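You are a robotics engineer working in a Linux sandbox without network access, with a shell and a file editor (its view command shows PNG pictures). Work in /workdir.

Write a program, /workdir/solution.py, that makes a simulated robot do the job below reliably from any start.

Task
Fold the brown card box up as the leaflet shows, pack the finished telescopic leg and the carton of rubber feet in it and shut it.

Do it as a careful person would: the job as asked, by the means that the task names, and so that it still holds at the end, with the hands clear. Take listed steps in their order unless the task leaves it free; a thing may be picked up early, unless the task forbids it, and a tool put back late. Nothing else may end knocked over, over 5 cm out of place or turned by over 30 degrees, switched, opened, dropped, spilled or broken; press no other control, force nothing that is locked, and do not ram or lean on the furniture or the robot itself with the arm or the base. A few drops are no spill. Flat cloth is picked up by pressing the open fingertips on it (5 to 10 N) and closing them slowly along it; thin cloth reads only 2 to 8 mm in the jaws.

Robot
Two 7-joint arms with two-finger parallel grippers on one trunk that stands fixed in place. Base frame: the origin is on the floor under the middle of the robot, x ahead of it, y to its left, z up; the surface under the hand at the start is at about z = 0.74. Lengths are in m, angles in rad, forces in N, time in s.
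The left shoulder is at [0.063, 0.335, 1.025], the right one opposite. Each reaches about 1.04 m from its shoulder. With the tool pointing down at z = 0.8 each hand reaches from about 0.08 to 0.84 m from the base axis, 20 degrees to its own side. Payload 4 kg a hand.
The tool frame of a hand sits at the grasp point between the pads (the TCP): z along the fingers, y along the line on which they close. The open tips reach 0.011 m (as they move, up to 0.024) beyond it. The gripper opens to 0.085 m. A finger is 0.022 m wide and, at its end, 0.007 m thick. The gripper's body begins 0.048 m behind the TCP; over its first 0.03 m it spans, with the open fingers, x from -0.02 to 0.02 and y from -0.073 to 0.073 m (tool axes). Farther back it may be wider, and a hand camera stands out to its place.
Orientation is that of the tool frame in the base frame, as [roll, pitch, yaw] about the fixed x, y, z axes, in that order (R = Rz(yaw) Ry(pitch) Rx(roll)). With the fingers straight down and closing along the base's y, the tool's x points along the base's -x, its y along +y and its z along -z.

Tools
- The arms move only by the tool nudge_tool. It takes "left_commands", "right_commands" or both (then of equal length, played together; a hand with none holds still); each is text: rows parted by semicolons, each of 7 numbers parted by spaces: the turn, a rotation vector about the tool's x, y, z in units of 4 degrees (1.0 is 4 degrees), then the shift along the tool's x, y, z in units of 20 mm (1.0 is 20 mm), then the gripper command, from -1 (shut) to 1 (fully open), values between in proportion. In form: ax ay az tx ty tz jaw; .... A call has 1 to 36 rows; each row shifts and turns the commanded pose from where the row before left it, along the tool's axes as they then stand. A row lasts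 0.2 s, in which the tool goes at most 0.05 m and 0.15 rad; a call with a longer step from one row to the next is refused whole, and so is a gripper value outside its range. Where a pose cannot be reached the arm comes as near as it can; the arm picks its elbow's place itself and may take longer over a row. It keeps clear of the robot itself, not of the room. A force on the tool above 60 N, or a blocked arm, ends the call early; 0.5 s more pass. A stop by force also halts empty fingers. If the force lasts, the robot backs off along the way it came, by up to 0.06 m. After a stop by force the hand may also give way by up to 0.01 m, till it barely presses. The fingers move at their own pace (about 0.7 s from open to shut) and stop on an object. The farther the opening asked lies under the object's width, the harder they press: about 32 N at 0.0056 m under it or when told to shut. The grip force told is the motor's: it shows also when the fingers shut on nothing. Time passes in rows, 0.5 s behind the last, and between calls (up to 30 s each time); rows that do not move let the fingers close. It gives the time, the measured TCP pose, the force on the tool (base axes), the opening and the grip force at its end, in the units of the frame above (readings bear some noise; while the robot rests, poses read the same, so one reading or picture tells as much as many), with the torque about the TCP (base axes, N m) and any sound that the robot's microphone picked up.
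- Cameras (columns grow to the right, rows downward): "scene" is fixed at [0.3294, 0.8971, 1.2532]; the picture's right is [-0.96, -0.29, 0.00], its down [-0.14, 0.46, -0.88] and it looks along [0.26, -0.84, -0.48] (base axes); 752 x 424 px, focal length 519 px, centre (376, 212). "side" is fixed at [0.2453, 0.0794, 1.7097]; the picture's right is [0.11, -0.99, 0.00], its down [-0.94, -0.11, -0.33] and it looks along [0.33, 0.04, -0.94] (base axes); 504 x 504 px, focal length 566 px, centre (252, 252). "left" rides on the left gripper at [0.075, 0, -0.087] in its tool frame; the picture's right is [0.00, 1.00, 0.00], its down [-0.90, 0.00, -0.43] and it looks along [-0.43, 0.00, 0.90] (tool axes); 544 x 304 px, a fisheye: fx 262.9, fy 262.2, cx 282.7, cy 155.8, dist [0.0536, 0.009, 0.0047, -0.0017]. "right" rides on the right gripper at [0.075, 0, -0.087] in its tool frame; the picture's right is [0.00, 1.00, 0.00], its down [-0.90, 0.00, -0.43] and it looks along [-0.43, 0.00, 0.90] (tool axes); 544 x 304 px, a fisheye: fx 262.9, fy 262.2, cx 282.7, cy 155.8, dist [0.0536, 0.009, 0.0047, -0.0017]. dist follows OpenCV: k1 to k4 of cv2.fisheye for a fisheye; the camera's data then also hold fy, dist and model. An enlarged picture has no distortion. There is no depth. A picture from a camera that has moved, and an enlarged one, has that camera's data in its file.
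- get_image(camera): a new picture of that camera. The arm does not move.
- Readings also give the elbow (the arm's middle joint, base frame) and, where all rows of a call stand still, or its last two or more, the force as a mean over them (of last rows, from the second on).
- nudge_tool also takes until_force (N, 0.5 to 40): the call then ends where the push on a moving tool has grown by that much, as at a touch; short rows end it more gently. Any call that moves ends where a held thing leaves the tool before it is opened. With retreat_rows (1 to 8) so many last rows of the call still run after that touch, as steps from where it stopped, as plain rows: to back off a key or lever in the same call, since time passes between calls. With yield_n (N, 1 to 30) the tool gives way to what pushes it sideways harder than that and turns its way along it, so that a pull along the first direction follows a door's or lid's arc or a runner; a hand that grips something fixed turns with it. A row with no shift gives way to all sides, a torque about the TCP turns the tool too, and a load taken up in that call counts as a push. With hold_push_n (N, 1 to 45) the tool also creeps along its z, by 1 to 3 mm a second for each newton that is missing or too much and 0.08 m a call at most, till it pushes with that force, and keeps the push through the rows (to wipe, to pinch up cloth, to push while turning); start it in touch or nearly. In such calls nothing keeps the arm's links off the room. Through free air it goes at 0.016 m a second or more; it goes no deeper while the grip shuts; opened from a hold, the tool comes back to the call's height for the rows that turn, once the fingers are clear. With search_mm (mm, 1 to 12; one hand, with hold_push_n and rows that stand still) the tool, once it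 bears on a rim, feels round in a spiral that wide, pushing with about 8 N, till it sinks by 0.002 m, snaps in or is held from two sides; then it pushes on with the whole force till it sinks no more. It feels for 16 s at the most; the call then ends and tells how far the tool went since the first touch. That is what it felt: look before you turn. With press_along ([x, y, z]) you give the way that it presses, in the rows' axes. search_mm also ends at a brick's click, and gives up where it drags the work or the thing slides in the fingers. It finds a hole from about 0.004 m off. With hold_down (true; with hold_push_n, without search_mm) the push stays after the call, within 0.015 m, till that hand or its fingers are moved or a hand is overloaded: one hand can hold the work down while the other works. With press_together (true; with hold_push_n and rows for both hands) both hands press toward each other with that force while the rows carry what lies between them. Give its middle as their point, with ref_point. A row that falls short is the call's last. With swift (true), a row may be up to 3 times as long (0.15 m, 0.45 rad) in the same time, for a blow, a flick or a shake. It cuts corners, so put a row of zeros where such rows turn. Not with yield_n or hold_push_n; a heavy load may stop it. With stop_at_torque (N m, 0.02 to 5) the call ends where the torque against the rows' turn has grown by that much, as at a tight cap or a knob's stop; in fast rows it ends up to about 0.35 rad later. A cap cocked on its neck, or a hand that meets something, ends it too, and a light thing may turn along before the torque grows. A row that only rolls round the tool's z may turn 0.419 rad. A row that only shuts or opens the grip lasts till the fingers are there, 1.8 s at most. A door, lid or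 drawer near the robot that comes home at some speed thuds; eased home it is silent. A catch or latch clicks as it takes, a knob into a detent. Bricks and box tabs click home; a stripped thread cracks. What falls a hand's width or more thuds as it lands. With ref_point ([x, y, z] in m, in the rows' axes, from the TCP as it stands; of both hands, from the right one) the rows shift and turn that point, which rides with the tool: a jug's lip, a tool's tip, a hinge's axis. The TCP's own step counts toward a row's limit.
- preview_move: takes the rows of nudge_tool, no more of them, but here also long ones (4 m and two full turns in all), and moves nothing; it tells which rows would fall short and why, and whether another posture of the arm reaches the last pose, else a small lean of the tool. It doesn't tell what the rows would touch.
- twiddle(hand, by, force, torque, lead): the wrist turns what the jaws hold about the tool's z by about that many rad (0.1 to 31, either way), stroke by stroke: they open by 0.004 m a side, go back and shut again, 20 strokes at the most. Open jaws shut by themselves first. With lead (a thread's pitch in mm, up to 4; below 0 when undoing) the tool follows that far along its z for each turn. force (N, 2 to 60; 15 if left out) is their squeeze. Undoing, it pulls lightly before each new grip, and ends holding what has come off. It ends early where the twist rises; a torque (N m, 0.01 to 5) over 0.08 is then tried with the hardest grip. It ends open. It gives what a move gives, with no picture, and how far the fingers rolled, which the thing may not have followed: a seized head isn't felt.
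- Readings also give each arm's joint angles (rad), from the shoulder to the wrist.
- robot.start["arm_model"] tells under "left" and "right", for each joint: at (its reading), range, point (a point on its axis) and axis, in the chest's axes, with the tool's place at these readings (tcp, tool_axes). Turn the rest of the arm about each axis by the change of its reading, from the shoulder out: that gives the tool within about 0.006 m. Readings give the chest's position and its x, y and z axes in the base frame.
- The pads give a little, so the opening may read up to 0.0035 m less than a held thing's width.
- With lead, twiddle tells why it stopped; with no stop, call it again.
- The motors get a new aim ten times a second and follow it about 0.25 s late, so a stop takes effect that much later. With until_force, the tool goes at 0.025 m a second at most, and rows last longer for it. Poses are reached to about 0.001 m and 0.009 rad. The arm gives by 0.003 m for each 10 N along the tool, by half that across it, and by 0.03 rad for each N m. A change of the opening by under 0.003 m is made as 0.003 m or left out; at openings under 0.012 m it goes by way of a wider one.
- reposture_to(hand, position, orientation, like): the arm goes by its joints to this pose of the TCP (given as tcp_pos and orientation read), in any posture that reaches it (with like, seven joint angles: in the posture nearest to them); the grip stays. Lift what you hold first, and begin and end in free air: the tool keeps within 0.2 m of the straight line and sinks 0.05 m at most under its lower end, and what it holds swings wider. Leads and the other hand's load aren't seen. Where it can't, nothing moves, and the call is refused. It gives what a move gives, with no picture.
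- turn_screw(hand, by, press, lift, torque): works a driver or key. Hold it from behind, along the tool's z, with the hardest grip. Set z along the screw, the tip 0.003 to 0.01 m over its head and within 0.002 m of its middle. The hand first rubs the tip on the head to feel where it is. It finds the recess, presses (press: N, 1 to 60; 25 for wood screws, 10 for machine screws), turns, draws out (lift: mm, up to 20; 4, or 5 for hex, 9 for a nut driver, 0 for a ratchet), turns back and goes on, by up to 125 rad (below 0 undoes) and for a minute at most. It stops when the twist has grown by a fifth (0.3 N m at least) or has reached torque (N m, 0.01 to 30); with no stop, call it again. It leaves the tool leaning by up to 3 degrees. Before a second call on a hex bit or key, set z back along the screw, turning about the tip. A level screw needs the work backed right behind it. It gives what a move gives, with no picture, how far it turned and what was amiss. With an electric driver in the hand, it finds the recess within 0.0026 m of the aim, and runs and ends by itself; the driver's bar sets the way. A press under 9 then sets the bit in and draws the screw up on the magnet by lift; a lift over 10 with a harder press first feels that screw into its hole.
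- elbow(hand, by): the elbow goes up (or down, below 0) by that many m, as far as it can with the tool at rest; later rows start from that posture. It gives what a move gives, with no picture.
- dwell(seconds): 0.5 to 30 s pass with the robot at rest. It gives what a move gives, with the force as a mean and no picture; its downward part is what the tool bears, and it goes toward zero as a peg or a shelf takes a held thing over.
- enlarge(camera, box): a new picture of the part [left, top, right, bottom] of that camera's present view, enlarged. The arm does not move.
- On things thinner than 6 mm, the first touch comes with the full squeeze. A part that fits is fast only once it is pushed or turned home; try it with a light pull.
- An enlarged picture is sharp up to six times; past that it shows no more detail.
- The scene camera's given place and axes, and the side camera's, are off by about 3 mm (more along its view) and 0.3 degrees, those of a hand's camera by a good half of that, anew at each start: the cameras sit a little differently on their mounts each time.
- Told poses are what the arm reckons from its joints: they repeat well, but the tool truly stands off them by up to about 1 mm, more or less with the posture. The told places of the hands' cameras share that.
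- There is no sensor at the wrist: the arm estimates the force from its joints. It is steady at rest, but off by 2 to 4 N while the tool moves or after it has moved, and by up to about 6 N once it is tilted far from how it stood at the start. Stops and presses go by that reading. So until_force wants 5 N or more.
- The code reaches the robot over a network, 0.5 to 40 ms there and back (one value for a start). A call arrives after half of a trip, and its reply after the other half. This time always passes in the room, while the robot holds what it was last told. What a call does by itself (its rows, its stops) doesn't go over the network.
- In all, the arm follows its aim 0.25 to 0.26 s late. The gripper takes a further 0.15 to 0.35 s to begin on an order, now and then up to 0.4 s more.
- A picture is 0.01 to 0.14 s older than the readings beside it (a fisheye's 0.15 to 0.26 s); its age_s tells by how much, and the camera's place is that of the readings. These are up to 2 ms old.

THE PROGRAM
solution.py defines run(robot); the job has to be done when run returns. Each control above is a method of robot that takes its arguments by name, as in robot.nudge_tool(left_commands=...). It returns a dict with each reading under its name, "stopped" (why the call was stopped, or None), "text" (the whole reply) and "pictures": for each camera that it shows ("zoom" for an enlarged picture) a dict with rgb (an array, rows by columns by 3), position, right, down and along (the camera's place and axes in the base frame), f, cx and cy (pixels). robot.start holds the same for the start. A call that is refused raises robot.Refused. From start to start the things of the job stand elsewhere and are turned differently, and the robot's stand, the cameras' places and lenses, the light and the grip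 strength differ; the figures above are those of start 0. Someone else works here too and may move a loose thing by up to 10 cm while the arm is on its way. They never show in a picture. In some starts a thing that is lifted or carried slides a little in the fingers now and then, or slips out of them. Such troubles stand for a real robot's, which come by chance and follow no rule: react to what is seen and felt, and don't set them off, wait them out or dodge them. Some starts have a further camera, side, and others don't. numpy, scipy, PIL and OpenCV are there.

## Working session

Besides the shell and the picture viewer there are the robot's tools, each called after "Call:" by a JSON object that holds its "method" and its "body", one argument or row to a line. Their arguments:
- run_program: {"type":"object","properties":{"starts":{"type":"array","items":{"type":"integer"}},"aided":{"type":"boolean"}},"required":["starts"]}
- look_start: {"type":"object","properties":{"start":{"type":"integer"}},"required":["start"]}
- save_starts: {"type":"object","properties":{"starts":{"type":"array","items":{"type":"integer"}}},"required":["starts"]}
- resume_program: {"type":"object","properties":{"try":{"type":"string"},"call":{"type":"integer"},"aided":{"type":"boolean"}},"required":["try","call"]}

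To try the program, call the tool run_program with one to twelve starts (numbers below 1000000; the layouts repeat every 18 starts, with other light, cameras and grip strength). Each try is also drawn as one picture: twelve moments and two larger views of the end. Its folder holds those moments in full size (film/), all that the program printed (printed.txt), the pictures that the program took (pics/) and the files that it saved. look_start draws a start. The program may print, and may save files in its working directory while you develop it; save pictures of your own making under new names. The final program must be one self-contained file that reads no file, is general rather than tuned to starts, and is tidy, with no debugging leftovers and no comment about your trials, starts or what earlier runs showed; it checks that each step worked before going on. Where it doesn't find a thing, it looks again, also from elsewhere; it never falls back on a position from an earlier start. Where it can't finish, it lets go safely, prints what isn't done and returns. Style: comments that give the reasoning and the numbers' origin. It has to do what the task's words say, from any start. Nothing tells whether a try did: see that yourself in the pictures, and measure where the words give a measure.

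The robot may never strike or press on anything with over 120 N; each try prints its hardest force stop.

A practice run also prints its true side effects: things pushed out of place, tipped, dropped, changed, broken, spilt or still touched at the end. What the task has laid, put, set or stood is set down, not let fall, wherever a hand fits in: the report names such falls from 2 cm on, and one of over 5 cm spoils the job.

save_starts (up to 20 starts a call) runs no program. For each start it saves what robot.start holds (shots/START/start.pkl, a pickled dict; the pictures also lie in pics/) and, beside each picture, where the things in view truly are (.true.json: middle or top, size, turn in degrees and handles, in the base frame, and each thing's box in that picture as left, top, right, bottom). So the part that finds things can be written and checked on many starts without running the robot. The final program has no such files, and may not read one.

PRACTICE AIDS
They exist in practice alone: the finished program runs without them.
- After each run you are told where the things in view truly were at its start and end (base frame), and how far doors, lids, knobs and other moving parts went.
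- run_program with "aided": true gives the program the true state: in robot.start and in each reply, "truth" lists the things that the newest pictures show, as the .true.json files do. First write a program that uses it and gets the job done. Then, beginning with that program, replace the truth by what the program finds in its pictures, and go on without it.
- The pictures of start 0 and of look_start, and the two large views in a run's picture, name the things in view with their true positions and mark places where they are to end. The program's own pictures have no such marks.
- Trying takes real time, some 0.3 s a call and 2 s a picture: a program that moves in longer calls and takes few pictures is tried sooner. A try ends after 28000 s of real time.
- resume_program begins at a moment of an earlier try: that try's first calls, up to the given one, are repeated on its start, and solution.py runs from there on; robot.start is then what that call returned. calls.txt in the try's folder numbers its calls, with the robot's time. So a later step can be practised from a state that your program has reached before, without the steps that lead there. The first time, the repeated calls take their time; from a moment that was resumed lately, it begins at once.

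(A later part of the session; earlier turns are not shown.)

```bash
cd /workdir && cat src/p4_job.py
```

```text
# --------------------------------------------------------------------------------------------
# The job. One hand pins the box to the table while the other folds.
# --------------------------------------------------------------------------------------------

SPRING_BACK = 0.635   # see the top of the file
SHUT = {'back wall': 88, 'lid': 91, 'flap': 88}
LOCKED = {'front wall': 90, 'wall top': 85, 'inner wall': 95}
# Where the lid and the front wall spring back to if they do not hold.
AJAR = [{'back wall': wall, 'lid': lid, 'flap': 60}
        for wall in (35, 47, 60, 75, 88) for lid in range(0, 81, 10)]
UNLOCKED = [{'front wall': wall, 'wall top': 0.6 * roll, 'inner wall': 0.4 * roll}
            for wall in (0, 12, 26, 40, 55, 70) for roll in range(0, 121 if wall > 30 else 1, 30)]


def kept(angle):
    """The angle that a crease keeps after it was held at this one."""
    return SPRING_BACK * (angle - 9.5)


class Bench:
    """Finding, placing and pinning the box: what every folding step needs."""

    def __init__(self, robot):
        self.robot = robot
        self.arms = Arms(robot)
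        self.eyes = Eyes(robot, self.arms)
        self.box = Box()
        self.leaflet = None     # its foot, as a line
        self.board_y = None     # the board's left limit
        self.station = None     # x, y and yaw at which the box is worked on
        self.pin_spot = None    # the hand that pins the box, and where
        self.effort = 0.0       # how much deeper a finger presses, after attempts that slipped

    # ---- poses in the box frame

    def pose(self, point, axes, gap=0.0):
        return Pose(self.box.origin + self.box.axes @ point, self.box.axes @ axes, gap)

    def tip(self, hand):
        return self.box.axes.T @ (self.arms.measured(hand).tip - self.box.origin)

    def shift(self, hand, by, **options):
        self.arms.shift(hand, self.box.axes @ by, **options)

    def clear_height(self):
        """30 mm over the highest card, and over upright walls at least."""
        return max(90.0, self.box.rim()[..., 2].max() - TABLE + 30)

    def rise(self, hand):
        self.arms.rise(hand, self.clear_height())

    def hover(self, hand, pose):
        """Goes over the top of the box to a place above the pose."""
        self.rise(hand)
        self.arms.travel(hand, pose.at_height(max(self.clear_height(), pose.tip[2] - TABLE)))

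    def lower(self, hand, pose):
        """Comes down on a pose that should be free; a touch means that something has moved."""
        self.hover(hand, pose)
        if self.arms.move(hand, pose, until_force=10, speed=25):
            raise Disturbed('something is in the way')

    def touch_down(self, hand, point, axes):
        """Sets the shut fingertips on the surface at `point`."""
        corner = PAD * abs(axes[2, 0]) + 7 * abs(axes[2, 1])    # leaning fingers land on a corner
        self.lower(hand, self.pose(point + (corner + 6) * Z, axes))
        if not self.arms.feel(hand, -14 * Z):
            raise Disturbed('nothing under the fingers')

    def step_aside(self, hand):
        """Beside the box, where the camera sees it past the fingers."""
        self.hover(hand, Pose(self.box.origin + (-30, SIGN[hand] * 180, 170), hand_axes(X)))

    def back_off(self):
        """Loosens any grip and takes both hands up; the one that pins the box goes last."""
        for hand in sorted(HANDS, key=lambda hand: hand in self.arms.pressing):
            if self.arms.width(hand) > 2:
                self.arms.set_gap(hand, min(self.arms.width(hand) + 15, OPEN))
            self.rise(hand)

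    # ---- looking

    def survey(self):
        """Finds the blank, the leaflet and the board, and calibrates the cameras on the blank.

        A camera's mounting error turns with the hand and the blank does not, so pictures from
        two turns of each hand tell them apart.
        """
        for hand, y in (('left', 260), ('right', -60)):
            self.arms.set_gap(hand, 0)
            self.arms.reposture(hand, Pose((450, y, TABLE + 230), hand_axes(SIGN[hand] * Y)))
        for x, height in ((480, 230), (540, 280), (430, 280)):
            views = []
            for turned in (False, True):
                self.arms.move_both({hand: [Pose((x, y, TABLE + height),
                                                 hand_axes(X if turned else SIGN[hand] * Y))]
                                     for hand, y in (('left', 260), ('right', -80))})
                views += self.eyes.look(*HANDS, *([] if turned else self.eyes.fixed))
            self.box = search(self.box, views[:3], (500, 150), 320, range(0, 360, 10))
            _, hits = fit(self.box, views)
            self.leaflet, board = leaflet_foot(views), board_points(self.box, views)
            if sound(hits, 0.8) and self.leaflet is not None and board is not None:
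                fit(self.box, views, calibrate=True)
                self.eyes.board, self.board_y = board, board[:, 1].max()
                return
        raise Failed('the blank, the leaflet and the board were not all found')

    def locate(self, loose=(), options=(), cameras=HANDS):
        """Updates the box from new pictures. `options` are the ways a fold may have ended."""
        before, views = self.box, self.eyes.look(*cameras)
        box = copy.deepcopy(before)
        if options:
            pick(box, views, options)
        if not sound(fit(box, views, loose)[1]):
            views += self.eyes.look(*(name for name in self.eyes.fixed if name not in cameras))
            box = search(before, views, before.origin, 128, before.yaw + np.arange(-45, 46, 9))
            if options:
                pick(box, views, options)
            if not sound(fit(box, views, loose)[1]):
                raise Disturbed('the box is not seen where it was')
        self.box = box
        if self.arms.pressing and not self.near(before.state[:3], 12, 6):
            raise Disturbed('the box has moved')
        return views

    def check(self, crease, least, panel=None):
        """Whether a crease has kept at least this angle. The model gets the angle that is seen."""
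        expected, short = self.box[crease], np.arange(0, least, 2.0)
        gross = [{crease: angle} for angle in np.arange(0, expected - 20, 8)]
        views = self.locate((), gross, (*HANDS, 'scene'))
        if self.box[crease] < max(least - 25, 10):      # the outline tells no finer than that
            return False
        for angles in (np.arange(least, expected + 15, 2.0), short):
            contrasts = gauge(self.box, views, crease, panel or crease, angles)
            self.box[crease] = angles[contrasts.argmax()]
            if contrasts.max() > SHARP:
                break
        return self.box[crease] >= least

    def near(self, pose, distance, angle):
        return (np.linalg.norm(self.box.state[:2] - pose[:2]) < distance
                and abs(wrap(self.box.yaw - pose[2])) < angle)

    def find_again(self, options):
        """With both hands up and apart, looks for the box all round its last place."""
        self.back_off()
        for height in (200, 280):
            for hand in HANDS:
                s = SIGN[hand]
                self.hover(hand, Pose((self.box.origin[0] + 30, 190 + s * 170, TABLE + height),
                                      hand_axes(s * Y)))
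            views = self.eyes.look(*HANDS, *self.eyes.fixed)
            box = search(self.box, views, self.box.origin, 192, range(0, 360, 10))
            pick(box, views, options)
            if sound(fit(box, views, self.springy())[1], 0.5):
                self.box = box
                return
        raise Failed('the box is lost from sight')

    def springy(self):
        """The creases that the box's own weight bends."""
        return [name for name in ('floor', 'back wall', 'lid') if self.box[name] > 5]

    # ---- placing the box

    def set_station(self, room_ahead, furthest, yaw):
        """As far out as suits the arms, with this much room before the leaflet.

        The right hand works up to 180 mm right of the box's middle and must clear the board.
        """
        y = max(190.0, self.board_y + 197)
        foot = np.polyval(self.leaflet, (y - 80, y + 80)).min()
        self.station = vec(min(furthest, foot - room_ahead), y, yaw)

    def clamp(self, pose):
        """The nearest pose, further left and nearer the robot, clear of board and leaflet."""
        x, y, _ = self.box.at(*pose).rim()[0].T
        left = max(0.0, self.board_y + 20 - y.min())
        back = max(0.0, (x + 15 - np.polyval(self.leaflet, y + left)).max())
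        return pose + (-back, left, 0)

    def slide(self):
        """Drags the box toward its station with a fingertip of each hand.

        The pads grip card twice as well as the table does, so the card goes with them. The
        hands lean apart, and turn the box by 50 degrees at most, so that they never meet.
        """
        begin = self.box.state[:3].copy()
        change = self.station - begin
        change[2] = wrap(change[2])
        share = min(1.0, 50 / max(abs(change[2]), 1))
        way = [self.clamp(begin + change * part) for part in np.linspace(0, share, 8)]
        way.insert(0, vec(begin[0], way[0][1], begin[2]))     # away from the board first
        # Friction acts at a panel's corners, so small panels far apart turn the box most easily.
        if max(self.box['left side'], self.box['right side']) < 2:
            spots = [vec(93, 123, CARD), vec(-93, -123, CARD)]      # two ears
        elif self.box['floor'] < 2:
            spots = [vec(190, 112, CARD), vec(-15, -45, CARD)]      # a wing and the floor
        else:
            spots = [vec(185, 42, CARD), vec(185, -42, CARD)]       # only the lid lies flat
        if (turn(Z, way[4][2]) @ (spots[0] - spots[1]))[1] < 0:
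            spots.reverse()
        leans = []
        for hand, spot in zip(HANDS, spots):
            # A wrist gets no nearer its shoulder than 250 mm, so close in it leans ahead as well.
            tip, out = self.box.origin + self.box.axes @ spot, SIGN[hand] * Y
            distance = np.linalg.norm((tip - self.arms.shoulder(hand))[:2])
            ahead = np.interp(distance, (300, 520), (1.5, 0))
            leans.append(hand_axes(out, 20, unit(out + ahead * X)))
            self.hover(hand, Pose(tip, leans[-1]))
        self.locate()
        if not self.near(begin, 10, 5):
            return
        ways = {}
        for hand, spot, axes in zip(HANDS, spots, leans):
            self.touch_down(hand, spot, self.box.axes.T @ axes)
            height = self.arms.height(hand) - 6       # 6 mm into the card is about 12 N
            ways[hand] = [Pose(vec(x, y, 0) + turn(Z, yaw) @ spot, axes).at_height(height)
                          for x, y, yaw in (begin, *way)]
        self.arms.move_both({hand: way[:1] for hand, way in ways.items()}, speed=20)
        self.arms.move_both({hand: way[1:] for hand, way in ways.items()}, speed=60)
        self.box = self.box.at(*way[-1])
        self.arms.move_both({hand: [self.arms.aim[hand].at_height(self.clear_height())]
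                             for hand in HANDS})
        self.locate()

    def carry(self):
        """Takes the tray by its front wall, rocks it onto its floor, slides it to its station."""
        self.step_aside('right')
        self.locate(self.springy())

        def grip(tilt, height, gap):
            """Astride the double front wall, whose middle is at u = -63."""
            tipped = turn(Y, tilt)
            return self.pose(BACK_CREASE + tipped @ (vec(-63, -20, height) - BACK_CREASE),
                             tipped @ hand_axes(-Y), gap)

        tilt = self.box['floor']
        self.lower('left', grip(tilt, 100, 40))
        if self.arms.move('left', grip(tilt, 28, 40), until_force=10, speed=25):
            raise Disturbed('the fingers missed the front wall')
        self.arms.move('left', grip(tilt, 28, 0), still=6)
        if not 5 < self.arms.width('left') < 16:       # two walls and the gap between them
            raise Disturbed('the front wall is not between the fingers')
        self.arms.move('left', *(grip(a, 28, 0) for a in np.linspace(tilt, 0, 4)[1:]), speed=60)
        self.box['floor'], self.box['back wall'] = 0, self.box['back wall'] + tilt
        self.box = self.box.at(*self.station)
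        self.arms.move('left', grip(0, 28, 0), speed=60, spin=17)
        self.arms.set_gap('left', 32)
        self.rise('left')
        self.locate(self.springy())

    def place(self, upright=False):
        """Brings the box to its station: with the lid flat on the table, or else `upright`."""
        for _ in range(8):
            if self.near(self.station, 14, 5) and not (upright and self.box['floor'] > 5):
                return
            self.back_off()
            self.carry() if upright else self.slide()
        raise Disturbed('the box does not follow the hands')

    def pin(self, hand, spot, axes, force):
        """Holds the box down with one hand, unless that hand does so there already."""
        if hand not in self.arms.pressing or self.pin_spot != (hand, *spot):
            self.touch_down(hand, spot, axes)
            self.arms.press(hand, force)
            self.pin_spot = (hand, *spot)
            self.locate(self.springy())

    def do(self, name, attempt, station, options):
        """Repeats an attempt until it reports success, finding the box anew after trouble.

        `options` are the states in which a broken-off attempt may have left the creases.
        """
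        self.set_station(*station)
        lost, self.effort = False, 0.0
        for _ in range(8):
            try:
                if lost:
                    self.find_again(options)
                    lost = False
                if not (self.arms.pressing and self.near(self.station, 25, 10)):
                    self.place(upright=station[2] != 0)
                if attempt():
                    return
                print(f'{name}: not yet as it should be')
                self.effort = min(self.effort + 2.5, 7.5)
            except (Disturbed, self.robot.Refused) as trouble:
                print(f'{name}: {trouble}')
                lost = True
        raise Failed('eight attempts did not work')


class Folder(Bench):
    """The leaflet's steps."""

    def feel_edge(self, hand, axes, point, toward):
        """Sets the fingers on the table at `point`, slides them to the card, tells where."""
        self.lower(hand, self.pose(vec(*point[:2], 6), axes))
        if self.arms.feel(hand, -14 * Z):
            self.shift(hand, 0.3 * Z)
        else:       # the card overhangs the table's edge here
            self.arms.move(hand, self.arms.aim[hand].at_height(0))
        if not self.arms.feel(hand, self.box.axes @ (20 * toward), force=5):
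            raise Disturbed('no edge of card beside the fingers')
        return self.tip(hand)

    def bend(self, name, hand, crease, out, length, radius, peak):
        """Folds up a panel that lies on the table, with the side of the shut fingers.
< truncated lines 312-350 >
...e(hand)

    def squeeze(self, hand, *way, **options):
        """One call for each pose: the fingers lag by half a second, and catch up in between."""
        for pose in way:
            self.arms.move(hand, pose, **options)

    def pin_floor(self, hand):
        """30 N hold the box against a push of 25 N: card on table gives 0.33, pad on card 0.57."""
        self.pin(hand, vec(0, SIGN[hand] * 45, CARD), hand_axes(SIGN[hand] * Y, 20), 30)

    def side(self, hand):
        """Step 2. The sides have to keep 84 degrees, or their ears block the inner wall later."""
        s, name = SIGN[hand], f'{hand} side'
        self.hover(hand, self.pose(vec(0, s * 168, 0), hand_axes(s * Y)))
        self.pin_floor(OTHER[hand])
        # The finger's width and the arm's give take 6 degrees off the 155 that are asked.
        self.bend(name, hand, vec(0, s * FLOOR_V, CARD / 2), s * Y, SIDE, 42, 155)
        self.box[name] = 86
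        for end in ('front', 'back'):
            self.box[f'{hand} {end} ear'] = -12     # bent back against the flat walls on the way
        return self.check(name, 80)

    def ear(self, hand, end):
        """Step 3. One finger sweeps the ear in, then both squeeze it toward its side wall."""
        s, e, name = SIGN[hand], {'front': -1, 'back': 1}[end], f'{hand} {end} ear'

        def at(angle, gap=62):
            """The inner finger's corner is on the ear's outer face, level with its top edge.

            Pushing tips the side inward, and the ear's foot would then catch in the tab's slot.
            So the finger slides up and toward the crease as it goes, and its drag lifts the ear.
            """
            radius, height = (np.interp(angle, (40, 115), ends) for ends in ((52, 45), (12, 26)))
            # This ear is too near the left shoulder for the arm to fold with the hand upright.
            lean = np.interp(angle, (30, 90), (20, 8)) if name == 'left front ear' else 0
            u = EAR_U + radius * cos(angle) + CARD / 2 * sin(angle) + PAD / cos(lean)
            v = FLOOR_V - radius * sin(angle) + CARD / 2 * cos(angle) + gap / 2
            v += 10 * np.clip((100 - angle) / 20, 0, 1)     # at first the finger's back pushes
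            return self.pose(vec(e * u - (52 - height) * sin(lean) / cos(lean), s * v, height),
                             hand_axes(X, lean), gap)

        self.hover(hand, at(-42))
        self.pin_floor(OTHER[hand])
        self.lower(hand, at(-42))
        self.arms.move(hand, *(at(angle) for angle in range(-30, 121, 10)), speed=80)
        self.squeeze(hand, *(at(angle, 45 * sin(angle) + CARD)
                             for angle in np.linspace(125, 150, 4)), speed=40)
        self.arms.wait(5)
        self.squeeze(hand, at(120), speed=50, still=4)
        self.arms.move(hand, *(at(angle) for angle in range(110, 60, -10)), speed=80)
        self.rise(hand)
        self.box[name] = 86
        return self.check(name, 70)

    def pin_tray(self, u, force):
        """The left wrist leans ahead and to the left, or its forearm would cross the right hand."""
        self.pin('left', vec(u, -12, CARD), hand_axes(X, 22, unit(vec(2, 1, 0))), force)

    def front_wall(self):
        """Step 4. The wall is pried up from the side: a push on its end bends the wrong creases.

        Its crease resists with 0.3 N m. The finger takes the inner wall's edge, 78 mm out, where
        4 N of friction are enough and the two creases between bear too little to give.
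        """
        axes, radius, squeeze = hand_axes(-Y), 78, 11 + self.effort / 2
        self.hover('right', self.pose(vec(-FLOOR_U - radius, -111, 0), axes))
        self.pin_tray(-44, 45)

        def pry(first, last, seconds):
            edge = vec(-FLOOR_U - radius * cos(first), -93, 0)
            begin = self.feel_edge('right', axes, edge - (PAD + 7) * Y, Y) + squeeze * Y

            def at(angle):
                return self.pose(begin + radius * (slope(180 - angle) - slope(180 - first)), axes)

            self.arms.move('right', at(first), speed=20)
            self.arms.move('right', *map(at, np.linspace(first, last, 12)[1:]), speed=25)
            self.arms.wait(seconds)
            self.arms.move('right', *map(at, np.linspace(last - 10, kept(last), 3)), speed=40)
            self.shift('right', -(squeeze + 8) * Y, speed=40)

        if self.box['front wall'] < 4:
            pry(0, 30, 2)
            self.box['front wall'] = 6
        pry(min(self.box['front wall'], 12), 76, 4)
        self.box['front wall'] = 37
        self.rise('right')
        return self.check('front wall', 24, 'inner wall')

    def roll_over(self):
        """Steps 4 and 5. The open hand stands the front wall up and rolls the inner wall over it.

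        The far finger does the pushing. Once the inner wall points down the hand straddles both
        walls, and a low squeeze brings the tabs over their slots.
        """
        def at(wall, roll, radius, lean, gap):
            """The finger is on the inner wall, which is bent by `roll` from the front wall."""
            angle = 180 - wall - roll
            point = (vec(-FLOOR_U, 0, CARD / 2) + WALL * slope(180 - wall)
                     + TOP * slope(180 - wall - roll / 2) + radius * slope(angle)
                     + CARD / 2 * slope(angle + 90))
            back = 7 * np.clip((10 + angle - lean) / 20, 0, 1)      # the finger's thickness
            return self.pose(point - slope(lean) * (gap / 2 + back), hand_axes(-Y, lean, -X), gap)

        def behind(wall):
            """The near finger is behind the front wall's top, the far one past the inner wall."""
            top = vec(-FLOOR_U - CARD, 0, CARD / 2) + WALL * slope(180 - wall)
            return self.pose(top - 14 * slope(110) + 35 * slope(20), hand_axes(-Y, 20, -X), 70)

        def grip(u, z, gap):
            return self.pose(vec(u, 0, z), hand_axes(-Y), gap)

        def raising():
            """The way up to an upright front wall, from however the walls stand now."""
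            roll = max(0.0, self.box['wall top'] + self.box['inner wall'] - 20)
            walls = np.linspace(min(self.box['front wall'] - 12, 80), 90, 8)
            if roll > 55:       # rolled before: a push on the inner wall would lay both down
                return 90, [behind(wall - 6) for wall in walls]
            return roll, [at(wall, roll, np.interp(wall, (40, 60), (38, 42)),
                             np.interp(wall + roll, (40, 80), (0, 20)), 45) for wall in walls]

        self.hover('right', raising()[1][0].shifted(self.box.axes @ (-15 * X)))
        self.pin_tray(42, 30)
        rolled, way = raising()
        self.lower('right', way[0].shifted(self.box.axes @ vec(-15, 0, 10)))
        self.arms.heard = ''
        self.arms.move('right', *way, speed=50)
        # Pushed past upright, the front wall would drive the ears under the inner wall, so from
        # a roll of 75 degrees on the finger draws it back a little. The jaws close in as the
        # inner wall comes down, which keeps the near finger just behind the front wall.
        self.squeeze('right', *(at(*numbers) for numbers in (
            (91, 15, 43, 20, 50), (91, 30, 43, 20, 55), (91, 45, 43, 20, 55), (91, 60, 43, 20, 55),
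            (90, 75, 43, 20, 55), (89, 85, 43, 20, 55), (88, 95, 43, 15, 55), (88, 105, 42, 10, 52),
            (90, 120, 41, 5, 46), (90, 135, 40, 0, 38), (90, 150, 40, 0, 29))
            if numbers[1] > rolled), speed=50)
        # The tabs drag on the floor before they reach the slots. It takes 20 N right above the
        # floor to drive them over, so the arm pulls with another 10 N while the jaws shut.
        self.squeeze('right', grip(-51, 13, 34), speed=30)
        for pull in (-74, -79, -84):
            self.squeeze('right', grip(-54, 7, 32), grip(-60, 3, 28), grip(-66, 2, 22),
                         grip(pull + 4, 2, 0), grip(pull, 2, 0), speed=30, still=2)
            self.arms.wait(4)
            if self.arms.width('right') < 12:       # two walls and the gap between them
                break
        self.squeeze('right', grip(-64, 6, 0), speed=30)
        self.squeeze('right', grip(-64, 6, 30), still=5)
        self.box['front wall'], self.box['wall top'], self.box['inner wall'] = LOCKED.values()
        self.rise('right')
        return self.front_stands()

    def front_stands(self):
        """The front wall stays upright only while the tabs are in their slots."""
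        self.locate((), UNLOCKED, (*HANDS, 'scene'))
        return self.box['front wall'] > 84

    def seat_tabs(self):
        """Step 5. A press on the wall's top clicks the two tabs home."""
        self.hover('right', self.pose(vec(-62, 0, 0), hand_axes(-Y)))
        self.pin_tray(42, 30)
        for v in (0, -53, 53):      # the middle, and if need be over each tab
            self.lower('right', self.pose(vec(-62, v, 64), hand_axes(-Y)))
            if not self.arms.feel('right', -16 * Z):
                raise Disturbed('the front wall is not under the fingers')
            self.shift('right', -12 * Z, speed=20, still=2)     # about 18 N
            self.rise('right')
            if self.arms.heard.count('click') >= 2:
                break
        return self.front_stands()

    def lock_front(self):
        """Steps 4 and 5, from wherever the front wall has got to."""
        return ((self.box['front wall'] >= 24 or self.front_wall())
                and (self.box['front wall'] > 84 or self.roll_over()) and self.seat_tabs())

    def pin_lid(self, hand):
        self.pin(hand, vec(185, SIGN[hand] * 40, CARD), hand_axes(SIGN[hand] * Y, 20), 30)

    def back_wall(self):
        """Step 6. With the lid pinned, a finger on the front wall rolls the tray up on its back.

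        That bends the back crease to 90 degrees and leaves the lid flat for step 7.
        """
        axes = hand_axes(X)

        def at(tilt, squeeze):
            """On the front wall, half way up; 9 mm of squeeze give the friction that lifts it."""
            face = vec(-FLOOR_U - CARD / 2 + squeeze, -45, 25)
            return self.pose(BACK_CREASE + turn(Y, tilt) @ (face - BACK_CREASE) - PAD * X, axes)

        self.hover('right', at(0, -10))
        self.pin_lid('left')
        tilt = self.box['floor']
        self.lower('right', at(tilt, -10))
        self.arms.move('right', at(tilt, 9), speed=25)
        self.arms.move('right', *(at(a, 9) for a in np.linspace(tilt, 92, 16)), speed=60)
        self.arms.wait(5)
        self.arms.move('right', *(at(a, 6) for a in np.linspace(85, 35, 8)), at(25, -10), speed=60)
        self.box['floor'] = 31      # the crease keeps 51 degrees, but the tray's weight sags it
        self.rise('right')
        return self.check('floor', 20, 'wall top')

    def wing(self, hand):
        """Step 7. Wings that keep over 80 degrees find their way in between the sides."""
        s, name = SIGN[hand], f'{hand} wing'
        crease = vec(198, s * WING_V, CARD / 2)
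        self.hover(hand, self.pose(crease + s * 64 * Y, hand_axes(s * Y)))
        self.pin_lid(OTHER[hand])
        self.bend(name, hand, crease, s * Y, TONGUE, 38, 150)
        self.box[name] = 87
        return self.check(name, 78)

    def flap(self):
        """Step 7. The flap is left at about 58 degrees: its spring is what holds the lid shut."""
        crease = vec(FLOOR_U + WALL + LID, 45, CARD / 2)
        self.hover('left', self.pose(crease + 64 * X, hand_axes(X)))
        self.pin_lid('right')
        self.bend('flap', 'left', crease, X, TONGUE, 38, 102)
        return self.check('flap', 44)

    def shut(self):
        """Step 8. The open left hand swings the lid over while the right one tucks the flap in.

        One left finger pushes on the lid and the other keeps the back wall upright. Until the lid
        is at 60 degrees that would shove the box away, so the right hand holds a corner down.
        """
        def fork(wall, lid, radius, lean, offset=(0, 0, 0)):
            """The near finger is on the lid's outer face, `radius` from its crease."""
            point = (BACK_CREASE + WALL * slope(wall) + radius * slope(wall + lid)
                     + CARD / 2 * slope(wall + lid - 90) - 10 * Y + offset)
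            return self.pose(point + OPEN / 2 * slope(-lean), hand_axes(Y, lean, X), OPEN)

        def tucker(u, z):
            """Leans toward the robot, out of the lid's way."""
            return self.pose(vec(u, -10, z), hand_axes(-Y, 20, -X))

        corner = hand_axes(-Y, 42)      # leaning out sideways, clear of the flap's sweep
        self.pin('right', vec(-61, -81, 56), corner, 15)
        # First the back wall comes upright, with the lid in line; then the lid swings over.
        wall = self.box['back wall']
        self.lower('left', fork(wall, 0, 122, 15, (35, 0, -15)))
        self.arms.move('left', *(
            fork(a, 0, 122, np.interp(a, (42, 66, 90), (15, 20, 28)), (13, 0, -15))
            for a in np.linspace(wall, 90, 8)), speed=80)
        self.arms.move('left', *(fork(90, lid, radius, lean, (u, 0, 0)) for lid, radius, lean, u in (
            (10, 104, 30, 9), (20, 99, 32, 7), (30, 94, 34, 5), (38, 89, 35, 3), (50, 82, 35, 1),
            (57, 78, 35, 0), (63, 75.5, 35, 0))), speed=60)
        self.box['back wall'], self.box['lid'] = 90, 61.5      # 63, less the arm's give
        # The flap's edge now hangs before the front wall. The right hand goes round to its face.
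        self.shift('right', vec(0, -5, 22), speed=50)
        self.arms.sync('right')
        self.arms.move('right', self.pose(vec(-80, -105, 85), corner),
                       self.pose(vec(-115, -100, 100), hand_axes(-Y, 20, -X)), tucker(-111, 100))
        self.locate(('lid', 'flap'), cameras=(*HANDS, 'scene'))
        # The finger bends the flap to 110 degrees, so that its edge is behind the inner wall,
        # and keeps it there while the lid comes down far enough for the edge to be in.
        self.arms.move('right', *(tucker(u, z) for u, z in (
            (-76, 94), (-68, 86), (-58, 81), (-47, 80))), speed=40, still=2)
        for lid, u, z in ((67, -48, 74), (71, -50, 68), (76, -53, 65)):
            self.arms.move_both({'left': [fork(90, lid, 75.5, 98 - lid)], 'right': [tucker(u, z)]},
                                speed=30)
        self.shift('right', vec(-30, 0, 15))
        # The lid is pressed home and held there until its crease has set.
        self.arms.move('left', *(fork(90, lid, 75.5, 98 - lid) for lid in (78, 84, 90)), speed=30)
        self.arms.wait(5)
        self.shift('left', vec(6, 0, 6), speed=40)
        self.shift('left', vec(10, 0, 70), speed=80)
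        for name, angle in SHUT.items():
            self.box[name] = angle
        for hand in reversed(HANDS):
            self.step_aside(hand)
        self.arms.wait(5)
        self.locate(('back wall', 'lid'), AJAR, (*HANDS, 'scene'))
        return self.box['back wall'] + self.box['lid'] > 172     # 180 is level
```

```bash
cd /workdir && sed -n 300,355p src/p4_job.py; cat dbg.py; cat logs.sh
```

```text
        """Sets the fingers on the table at `point`, slides them to the card, tells where."""
        self.lower(hand, self.pose(vec(*point[:2], 6), axes))
        if self.arms.feel(hand, -14 * Z):
            self.shift(hand, 0.3 * Z)
        else:       # the card overhangs the table's edge here
            self.arms.move(hand, self.arms.aim[hand].at_height(0))
        if not self.arms.feel(hand, self.box.axes @ (20 * toward), force=5):
            raise Disturbed('no edge of card beside the fingers')
        return self.tip(hand)

    def bend(self, name, hand, crease, out, length, radius, peak):
        """Folds up a panel that lies on the table, with the side of the shut fingers.

        No finger gets under flat card, so the pad is pressed against the cut edge with 14 N or
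        more and lifts it by friction. That may slip, but leaves the edge off the table; from there
        a second go holds until the pad can push on the panel's face, `radius` from the crease.
        """
        axes = hand_axes(out)

        def arc(angle, reach):
            """A point of the panel's outer face."""
            return crease + out * (reach * cos(angle) + CARD / 2 * sin(angle)) \
                + Z * (reach * sin(angle) - CARD / 2 * cos(angle))

        def pry(first, last, squeeze):
            """Follows the edge's arc, `squeeze` inside it (the arm gives 1.1 to 2 N a mm)."""
            edge = arc(first, length)
            if first < 20:
                offset = self.feel_edge(hand, axes, edge + (PAD + 7) * out, -out) - edge
            else:
                offset = PAD * out - 8 * Z
                self.lower(hand, self.pose(edge + offset + 8 * out, axes))
            way = [self.pose(arc(angle, length - squeeze) + offset, axes)
                   for angle in np.arange(first, last + 1, 4.5)]
            self.arms.move(hand, way[0], speed=20)
            self.arms.move(hand, *way, speed=25)

        angle = self.box[name]
        if angle < 3:
            pry(0, 36, 13 + self.effort)
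            self.arms.wait(1.5)
            self.shift(hand, 22 * out, speed=50)
            angle = 5
        pry(angle, max(angle, 60), 10 + self.effort)
        self.box[name] = kept(peak)
        self.arms.move(hand, *(self.pose(arc(a, radius) + PAD * out, axes)
                               for a in np.linspace(max(70, angle + 10), peak, 10)), speed=50)
        self.arms.wait(6)
        self.arms.move(hand, *(self.pose(arc(a, radius - 4) + PAD * out, axes)
                               for a in np.linspace(peak - 12, kept(peak) - 28, 5)), speed=80)
        self.rise(hand)

    def squeeze(self, hand, *way, **options):
        """One call for each pose: the fingers lag by half a second, and catch up in between."""
        for pose in way:
            self.arms.move(hand, pose, **options)
"""dev wrapper: logs truth next to estimates, saves state at step boundaries, saves views"""
import sys,pickle,time,traceback,builtins,os,glob
sys.path.insert(0,'/workdir')
import numpy as np, core
from core import *
from vt import true_pose
np.set_printoptions(precision=1,suppress=True,linewidth=250)
def log(*a):
    with open('log.txt','a') as f: builtins.print(*a,file=f)
core.print=lambda *a:log('PRINT',*a)
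LENIENT=False
TN={'left wing':'left lid wing','right wing':'right lid wing','flap':'lid flap'}
ab=lambda n:''.join(w[0] for w in n.split())
def fk(m,q):
    ax=np.array(m['axis']); pt=np.array(m['point']); Rs=Rotation.from_rotvec(unit(ax)*(np.array(q)-m['at'])[:,None]).as_matrix(); R=np.eye(3); t=np.zeros(3); P=[]
    for i in range(7): P.append(R@pt[i]+t); t=t+R@(pt[i]-Rs[i]@pt[i]); R=R@Rs[i]
    tcp=R@m['tcp']+t; return np.array([P[1],P[3],P[5],tcp+(P[5]-tcp)*0.35])*1000
def margins(model,r):
    t=np.linspace(0,1,16)[:,None]; L={}; jm=(9,'')
    for h in HANDS:
        q=np.array(r[h+'_joint angles']); P=fk(model[h],q); L[h]=np.vstack([a+t*(b-a) for a,b in zip(P,P[1:])]); lim=np.array(model[h]['range'])
        d=np.minimum(q-lim[:,0],lim[:,1]-q); jm=min(jm,(d.min(),'%sj%d'%(h[0],d.argmin()+1)))
    return dict(gap=(np.linalg.norm(L['left'][:,None]-L['right'][None],axis=2).min(),''),joint=(jm[0]*57.3,jm[1]),elbowy=(r['right_elbow'][1]*1000,''),j6=(min(abs(r[h+'_joint angles'][5]) for h in HANDS)*57.3,''))
class Proxy:
    inh=np.zeros(3); int=0
    def __init__(s,r,n=0): s.r=r; s.start=r.start; s.Refused=r.Refused; s.n=n; s.T={}; s.cur={}; s.job=None; s.trace=False; s.worst={}; s.note(r.start)
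    def note(s,r):
        t=r.get('truth')
        if t:
            t=t.get('things',t) if isinstance(t,dict) else t
            s.cur={k['name'].replace('brown card box ',''):k for k in t}; s.T.update(s.cur)
    def __getattr__(s,k):
        f=getattr(s.r,k)
        def g(**a):
            s.n+=1
            try: r=f(**a)
            except s.r.Refused as e: log('REFUSED',k,e); raise
            s.note(r)
            if k not in ('get_image','enlarge'):
                s.m=margins(s.start['arm_model'],r)
                for key,v in s.m.items(): s.worst[key]=min(s.worst.get(key,(1e9,)),(*v,s.n))
                ex=[l for l in r['text'].split('\n') if not l.startswith(('clock','left_','right_','chest','stopped','left joints','right joints'))]
                if ex: log('  TEXT',s.n,' | '.join(ex)[:300])
                if r.get('stopped') and 'changed' not in r['stopped']: log('  STOP',s.n,r['stopped'][:150])
                if s.job and s.job.arms.holding and k=='nudge_tool':
                    for nm in INAME.values():
                        t=s.cur.get(nm)
                        if t:
                            R=Rotation.from_euler('xyz',r['right_orientation']).as_matrix(); e=R.T@(np.array(t['centre'])-r['right_tcp_pos'])*1000
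                            if np.linalg.norm(e)<45 and (np.linalg.norm(e-getattr(s,'inh',e+9))>2.5 or abs(t['tilt']-getattr(s,'int',0))>2): log('  inhand',s.n,nm[:3],e,'tilt',t['tilt'],'w %.1f'%(1000*r['right_gripper_width'])); s.inh=e; s.int=t['tilt']
                if s.trace and s.job and k=='nudge_tool': s.job.arms.now=r; s.job.show('  .')
            return r
        return g
INAME={'leg':'finished telescopic leg','carton':'carton of rubber feet'}
JOB=[None]
def itrue(it):
    t=JOB[0].robot.T.get(INAME[it.name]); 
    return np.array([*(np.array(t['centre'])*1000),t['yaw']+180,t['tilt']]) if t else np.zeros(5)
def ierr(it):
    d=ist(it)-itrue(it); d[3]=wrap(d[3]) if it.name=='leg' else wrap(2*d[3])/2; return d
def ist(it): return np.array([*it.middle,it.yaw,np.degrees(np.arccos(min(1,it.axes[2,2])))])
def dumpv(V): return [(v.name,v.camera,v.mount.copy(),np.packbits(v.clear),JOB[0].eyes.tints[v.name]) for v in V]
def wrapitem(name):
    f=getattr(core.Item,name)
    def g(it,views,*a,**k):
        b=(it.middle.copy(),it.axes.copy()); r=f(it,views,*a,**k); n=JOB[0].robot.n
        log('  ',it.name,name,n,(np.array(r)*100).astype(int),'true',itrue(it),'err',ierr(it))
        pickle.dump(dict(views=dumpv(views),before=b,after=(it.middle.copy(),it.axes.copy()),true=itrue(it),name=it.name,a=a,k=k),open('it%03d%s.pkl'%(n,name[0]),'wb')); return r
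    setattr(core.Item,name,g)
wrapitem('search'); wrapitem('fit')
class Dbg(core.Job if hasattr(core,'Job') else Folder):
    def show(s,tag):
        p=s.robot; B=s.box.axes; f=lambda v:' '.join('%.0f'%x for x in v)
        b=p.cur.get('brown card box')
        log(tag,p.n,*['%s(%s)F(%s)w%.0fG%.0f'%(h[0].upper(),f(s.tip(h)),f(B.T@s.arms.force(h)),s.arms.width(h),s.arms.now[h+'_grasp_force']) for h in HANDS if h not in getattr(s,'mute',())],
            'g%.0f'%p.m['gap'][0] if p.trace and hasattr(p,'m') else '',
            *(['box',f(B.T@(np.array(b['centre'])*1000-s.box.origin)),b['tilt']] if b else []),
            ' '.join('%s=%.0f'%(ab(n),t['now']) for n,t in sorted(p.cur.items()) if 'now' in t and abs(t['now'])>1 and not any(m in n for m in getattr(s,'mute',()))))
    def err(s):
        T=s.robot.cur
        try:
            if s.box['floor']>3:
                p=np.array(T['lid']['pivot'][:2])*1000; q=np.array(T['lid flap']['pivot'][:2])*1000; a=np.degrees(np.arctan2(*(q-p)[::-1]))
                tp=np.array([*(p-119.7*np.array([cos(a),sin(a)])),a])
            else: tp=true_pose({k:v for k,v in T.items() if k not in ('lid','lid flap')})
        except KeyError: return '-'
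        d=s.box.state[:3]-tp; d[:2]=(s.box.axes.T@[*d[:2],0])[:2]; d[2]=wrap(d[2]); return d
    def locate(s,loose=(),options=(),cameras=HANDS):
        H=[]; f0=core.fit; before=s.box.state.copy(); V=[]
        def f(b,views,*a,**k): r=f0(b,views,*a,**k); H.append(r[1]); V[:]=views; return r
        core.fit=f
        try: s.V=super().locate(loose,options,cameras); return s.V
        finally:
            core.fit=f0; T=s.robot.cur
            names=set(loose)|{n for o in options for n in o}
            log('  loc',s.robot.n,s.box.state[:3],'err',s.err(),'hits %d %.2f'%(len(H[-1]),H[-1].mean()) if H and len(H[-1]) else 'none','x%d'%len(H),
                *['%s %.0f/%.0f'%(ab(n),s.box[n],T.get(TN.get(n,n),{}).get('now',T.get('brown card box',{}).get('tilt',-1) if n=='floor' else -1)) for n in sorted(names)])
            if getattr(s,'keep',True): pickle.dump(dict(views=[(v.name,v.camera,v.mount.copy(),np.packbits(v.clear),s.eyes.tints[v.name]) for v in V],before=before,after=s.box.state.copy(),T=T,loose=loose,options=options),open('loc%03d.pkl'%s.robot.n,'wb'))
    def true(s,n):
        T=s.robot.cur
        return T.get('brown card box',{}).get('tilt',-1) if n=='floor' else T.get(TN.get(n,n),{}).get('now',-1)
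    def check(s,crease,least,panel=None):
        ex=s.box[crease]; r=super().check(crease,least,panel); V=s.V; got=s.box[crease]; t=s.true(crease)
        s.box[crease]=ex; A=np.arange(ex-24,ex+15,3); g=core.gauge(s.box,V,crease,panel or crease,A); s.box[crease]=got
        log('  CHECK',crease,r,'got %.0f true %.0f'%(got,t),'from %.0f:'%A[0],*(100*g).astype(int))
        if LENIENT and not r and t>=least: log('  FALSE ALARM'); s.box[crease]=t; return True
        return r
    def state(s): return dict(n=s.robot.n,job={k:v for k,v in s.__dict__.items() if k not in ('robot','arms','eyes','V')},arms={k:v for k,v in s.arms.__dict__.items() if k!='robot'},eyes={k:v for k,v in s.eyes.__dict__.items() if k not in ('robot','arms')},model=s.robot.start['arm_model'])
    def restore(s,st):
        if not hasattr(st['job']['leg'],'holds'): st['job']={k:v for k,v in st['job'].items() if k not in ('leg','carton','items','packed')}
        s.__dict__.update(st['job']); s.arms.__dict__.update(st['arms']); s.eyes.__dict__.update(st['eyes']); s.robot.n=st['n']
def go(robot,resume=None,last=99,trace=(),mute=(),hook=None,fine=0):
    if fine:
        mv=core.Arms.move
        def move(self,hand,*way,**o):
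            if len(way)<=fine or 'until_force' in o: return mv(self,hand,*way,**o)
            for k in range(0,len(way),fine): mv(self,hand,*way[k:k+fine],**o)
        core.Arms.move=move
    t0=time.time(); p=Proxy(robot); first=0
    if resume:
        st=pickle.load(open('/workdir/runs/%s/state%02d.pkl'%resume[:2],'rb')); first=resume[-1]
        p.start=dict(robot.start,arm_model=st['model'],pictures={k:None for k in st['eyes']['fixed']}); 
        if 'left_tcp_pos' not in p.start: p.start.update({k:v for k,v in st['arms']['now'].items() if k not in p.start})
    j=Dbg(p); p.job=j; JOB[0]=j
    if resume: j.restore(st)
    j.mute=mute
    try:
        if not resume: j.survey(); log('survey',j.box.state[:3],j.err(),j.leaflet,j.board_y)
        if hook: hook(j)
        for k,step in enumerate(j.steps()):
            if k<first or k>last: continue
            pickle.dump(j.state(),open('state%02d.pkl'%k,'wb')); p.trace=k in trace
            log('== step',k,step[0],'call',p.n,'t=%.0f real=%.0f'%(j.arms.now['clock'],time.time()-t0))
            p.worst={}; j.do(*step); j.show('  done'); log('  worst',*['%s %.0f%s@%d'%(a,*b) for a,b in p.worst.items()])
        pickle.dump(j.state(),open('state%02d.pkl'%(min(last,len(j.steps())-1)+1),'wb')); log('== end call',p.n,'real=%.0f'%(time.time()-t0))
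    except Exception: log(traceback.format_exc()[-900:]); j.show('crash')
    return j

def packonly(robot):
    t0=time.time(); p=Proxy(robot); j=Dbg(p); p.job=j; JOB[0]=j; j.keep=False; j.mute=('ear','side','wing','wall','flap','left','lid')
    try:
        j.survey(); log('survey',j.box.state[:3],j.err(),j.leaflet,j.board_y)
        j.place=lambda *a:None
        for step in j.steps()[13:14]:
            log('== step',step[0],'call',p.n,'t=%.0f real=%.0f'%(j.arms.now['clock'],time.time()-t0)); p.worst={}
            j.do(*step); log('  worst',*['%s %.0f%s@%d'%(a,*b) for a,b in p.worst.items()])
    except Exception: log(traceback.format_exc()[-900:]); j.show('crash')
def once():
    def do(j,name,attempt,station,options): j.set_station(*station); j.place(station[2]!=0) if not j.arms.pressing else 0; log('  RESULT',attempt())
    Dbg.do=do

def startno(): return int(os.getcwd().split('start')[-1].split('_')[0].split('/')[0])
def inject_sprung():
    """first roll-over attempt omits the low squeeze"""
    sq=Dbg.squeeze; n=[0]
    def squeeze(j,hand,*way,**o):
        if len(way)==5 and o.get('still')==2:
            n[0]+=1
            if n[0]<=3: return
        if n[0]==3 and len(way)==1 and n.__len__()<3: n.append(0); return
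        return sq(j,hand,*way,**o)
    Dbg.squeeze=squeeze
def inject_drop(plan):
    """plan: list of (item name, index of bring within a stow, mode); each used once, in order"""
    br=Dbg.bring; st=Dbg.stow; k=[0]; plan=list(plan)
    def stow(j,item): k[0]=0; return st(j,item)
    def bring(j,item,place,height,yaw,**o):
        k[0]+=1
        if plan and plan[0][:2]==(item.name,k[0]):
            mode=plan.pop(0)[2]; log('INJECT',item.name,k[0],mode)
            if isinstance(mode,tuple):
                off=j.box.axes@np.array([*mode,0.]); r=br(j,item,place+off,height,yaw,**o); item.middle=item.middle-off; return r
            br(j,item,item.middle+(np.array(place)-item.middle)*mode,height if k[0]>1 else 30,yaw,**o)
            g=j.arms.aim['right'].gap; j.arms.holding=False; j.arms.set_gap('right',min(85,g+25)); j.arms.shift('right',25*Z); j.arms.set_gap('right',g); j.arms.holding=True
            raise Disturbed('injected slip')
        return br(j,item,place,height,yaw,**o)
    Dbg.bring=bring; Dbg.stow=stow
#!/bin/bash
# logs of the newest N run folders, filtered by an optional regex
for d in $(ls -dt /workdir/runs/* | head -${1:-1} | sort); do echo "#### $(basename $d)"; cat $d/log.txt | grep -v 'joints allow' | grep -E "${2:-.}" | cut -c1-${3:-170}; done
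```

```bash
cd /workdir && cat src/p3_motion.py; ls runs | tail -30
```

```text
# --------------------------------------------------------------------------------------------
# Moving. A pose is that of the point midway between the fingertips, which is what touches.
# --------------------------------------------------------------------------------------------

OPEN = 85.0           # the gripper's full opening
PAD = 11.0            # half the width of a finger
ROW = 0.2             # seconds
MAX_ROWS = 36


def tip_reach(gap):
    """How far the tips stand beyond the TCP: the fingers swing on an arc as they open."""
    return np.interp(gap, [0, 20, 40, 60, 85], [24, 23.8, 22, 18.6, 11])


def hand_axes(camera, lean=0.0, toward=None):
    """Fingers down, the camera on the side `camera`, the wrist leaning `toward` (or that way)."""
    toward = camera if toward is None else toward
    return turn(np.cross(Z, toward), lean) @ np.stack([camera, np.cross(camera, Z), -Z], axis=1)


class Pose:
    def __init__(self, tip, axes, gap=0.0):
        self.tip, self.axes, self.gap = np.array(tip, float), axes, gap

    @property
    def tcp(self):
        return self.tip - self.axes[:, 2] * tip_reach(self.gap)

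    def shifted(self, by):
        return Pose(self.tip + by, self.axes, self.gap)

    def at_height(self, height):
        return Pose((*self.tip[:2], TABLE + height), self.axes, self.gap)

    def opened(self, gap):
        """Another opening, with the TCP where it is."""
        return Pose(self.tcp + self.axes[:, 2] * tip_reach(gap), self.axes, gap)


class Arms:
    """Turns poses into rows. Rows are relative, so the commanded poses are tracked here."""

    def __init__(self, robot):
        self.robot, self.now = robot, robot.start
        self.aim = {hand: self.measured(hand) for hand in HANDS}
        self.pressing = set()     # hands that keep up a push (hold_down)
        self.holding = False      # whether something is being carried
        self.heard = ''

    def measured(self, hand):
        axes = Rotation.from_euler('xyz', self.now[f'{hand}_orientation']).as_matrix()
        gap = float(np.clip(self.width(hand), 0, OPEN))
        return Pose(1000 * vec(*self.now[f'{hand}_tcp_pos']) + axes[:, 2] * tip_reach(gap),
                    axes, gap)

    def width(self, hand):
        return 1000 * self.now[f'{hand}_gripper_width']

    def force(self, hand):
        return vec(*self.now[f'{hand}_contact_force'])

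    def height(self, hand):
        return self.measured(hand).tip[2] - TABLE

    def sync(self, *hands):
        """Takes the measured poses as the commanded ones; the asked openings stay."""
        for hand in hands:
            self.aim[hand] = self.measured(hand).opened(self.aim[hand].gap)

    def take(self, reply):
        self.now = reply
        self.heard += ''.join(line for line in reply['text'].split('\n') if 'heard' in line)

    def wait(self, seconds):
        self.take(self.robot.dwell(seconds=seconds))

    def settle(self):
        """A hand camera's picture is up to 0.26 s older than the pose that comes with it."""
        self.wait(0.5)

    def _rows(self, hand, way, counts):
        """A hand's rows, each with the pose after it; `counts` rows lead to each pose."""
        rows = []
        for begin, goal, count in zip([self.aim[hand], *way], way, counts):
            swing = Rotation.from_matrix(begin.axes.T @ goal.axes).as_rotvec() / count
            shift, axes = (goal.tcp - begin.tcp) / count, begin.axes
            for k in range(1, count + 1):
                # The rows' units: 4 degrees, 20 mm, and -1 to 1 from shut to open.
                numbers = [*np.degrees(swing) / 4, *axes.T @ shift / 20, 2 * goal.gap / OPEN - 1]
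                axes = begin.axes @ Rotation.from_rotvec(k * swing).as_matrix()
                tip = begin.tcp + k * shift + axes[:, 2] * tip_reach(goal.gap)
                rows.append((' '.join(f'{number:.4f}' for number in numbers),
                             Pose(tip, axes, goal.gap)))
        return rows

    def _play(self, ways, speed, spin, options):
        """Plays the hands' ways in step. Tells why it stopped, and how many poses were passed."""
        def seconds(a, b):
            angle = Rotation.from_matrix(a.axes.T @ b.axes).magnitude()
            return max(np.linalg.norm(b.tcp - a.tcp) / speed, np.degrees(angle) / spin)

        times = np.max([list(map(seconds, [self.aim[hand], *way], way))
                        for hand, way in ways.items()], axis=0)
        counts = np.ceil(times / ROW - 1e-6).clip(1).astype(int)
        rows = {hand: self._rows(hand, way, counts) for hand, way in ways.items()}
        for first in range(0, counts.sum(), MAX_ROWS):
            parts = {hand: rows[hand][first:first + MAX_ROWS] for hand in ways}
            self.take(self.robot.nudge_tool(**options, **{
                f'{hand}_commands': '; '.join(row for row, _ in parts[hand]) for hand in ways}))
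            self.aim.update({hand: parts[hand][-1][1] for hand in ways})
            why = self.now['stopped'] or ('out of reach' in self.now['text'] and 'out of reach')
            if why or 'hold_push_n' in options:
                self.sync(*HANDS)     # the robot, too, starts afresh from where the hands are
            if why:
                row = re.search(r'row (\d+)', why)
                return why, int((counts.cumsum() < first + int(row[1] if row else 1)).sum())
        return '', len(counts)

    def move_both(self, ways, speed=150.0, spin=35.0, still=0, **options):
        """Moves hands through lists of poses, at mm/s and degrees/s. True if a touch stopped it."""
        self.pressing -= set(ways)
        ways = {hand: [*way, *[way[-1]] * still] for hand, way in ways.items()}
        for _ in range(6):
            why, passed = self._play(ways, speed, spin, options)
            # Card that gives way between the fingers counts as a lost grip; the move goes on.
            if self.holding or 'left the tool' not in why:
                break
            ways = {hand: way[min(passed, len(way) - 1):] for hand, way in ways.items()}
        if why and not ('until_force' in options and 'changed' in why):
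            raise Disturbed(why)
        return bool(why)

    def move(self, hand, *way, **options):
        return self.move_both({hand: way}, **options)

    def shift(self, hand, by, **options):
        return self.move(hand, self.aim[hand].shifted(by), **options)

    def set_gap(self, hand, gap):
        """The fingers take up to 0.75 s to start and 0.7 s to travel."""
        self.move(hand, self.aim[hand].opened(gap), still=5)

    def feel(self, hand, by, force=6.0, speed=12.0):
        """Creeps along `by` until it touches; says whether it did."""
        return self.shift(hand, by, until_force=force, speed=speed)

    def press(self, hand, force):
        """Keeps pushing straight down until this hand is moved again."""
        self.move(hand, self.aim[hand], still=4, hold_push_n=force, hold_down=True,
                  press_along=[float(part) for part in self.aim[hand].axes.T @ -Z])
        self.pressing.add(hand)

    def rise(self, hand, height):
        """Straight up. A pressing hand's aim lies 0.6 mm/N under it, so it is read anew."""
        if hand in self.pressing:
            self.shift(hand, 32 * Z, speed=80)
            self.sync(hand)
        if self.aim[hand].tip[2] < TABLE + height - 1:
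            self.move(hand, self.aim[hand].at_height(height))

    def bearing(self, hand, pose):
        """The direction from the shoulder to the pose, and the camera's side counted from that."""
        bearing, side = (np.degrees(np.arctan2(way[1], way[0]))
                         for way in (pose.tcp - self.shoulder(hand), pose.axes[:, 0]))
        return bearing, wrap(side - bearing)

    def travel(self, hand, pose):
        """Goes through free air, never turning the camera past the shoulder: joint 7 ends there."""
        begin = self.aim[hand]
        roll = self.bearing(hand, pose)[1] - self.bearing(hand, begin)[1]
        halfway = Pose((begin.tip + pose.tip) / 2, turn(Z, roll / 2) @ begin.axes, pose.gap)
        self.move(hand, *([halfway] if abs(roll) > 130 else []), pose)

    def reposture(self, hand, pose):
        """Goes to the pose with the elbow up, right over the line from shoulder to wrist.

        Joint 1 then points at the hand and joint 7 counts the camera's side from that line,
        which keeps it away from its stops.
        """
        sense = np.sign(self.model(hand)['axis'][0][2])
        bearing, roll = sense * np.radians(self.bearing(hand, pose))
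        self.take(self.robot.reposture_to(
            hand=hand, position=[float(part) for part in pose.tcp / 1000],
            orientation=[float(a) for a in Rotation.from_matrix(pose.axes).as_euler('xyz')],
            like=[float(bearing), 0.5, 0.0, 1.5, 0.0, 1.2, float(roll)]))
        self.sync(hand)

    def model(self, hand):
        return self.robot.start['arm_model'][hand]

    def shoulder(self, hand):
        return 1000 * (vec(*self.now['chest position'])
                       + vec(*self.model(hand)['point'][1]) @ np.array(self.now['chest axes']))

    def spheres(self, camera):
        """Balls that cover the arms and hands, to blank them out of a camera's pictures."""
        balls = []
        for hand in HANDS:
            pose = self.measured(hand)
            across, along, down = pose.axes.T
            for side in (-1, 1):
                finger = pose.tip + side * (pose.gap / 2 + 4) * along
                balls += [(finger - back * down, 13) for back in (6, 18, 30, 42)]
            if hand == camera:
                continue
            wrist, elbow = pose.tcp - 310 * down, 1000 * vec(*self.now[f'{hand}_elbow'])
            balls += [(pose.tcp - 60 * down + side * 35 * along, 35) for side in (-1, 1)]
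            balls += [(pose.tcp - 87 * down + 75 * across, 28)]
            for a, b in ((pose.tcp - 110 * down, wrist), (wrist, elbow),
                         (elbow, self.shoulder(hand))):
                balls += [(a + (b - a) * share, 62) for share in np.linspace(0, 1, 9)]
        return balls
058_start19
059_start19
060_start3
061_start11
061_start15
061_start17
061_start19
061_start2
061_start8
062_start20
062_start21
062_start22
062_start23
062_start24
062_start25
062_start27
062_start3
063_start21
064_start21
065_start21
066_start22
067_start22
068_start13
068_start14
068_start16
068_start18
068_start21
068_start24
068_start33
068_start38
```

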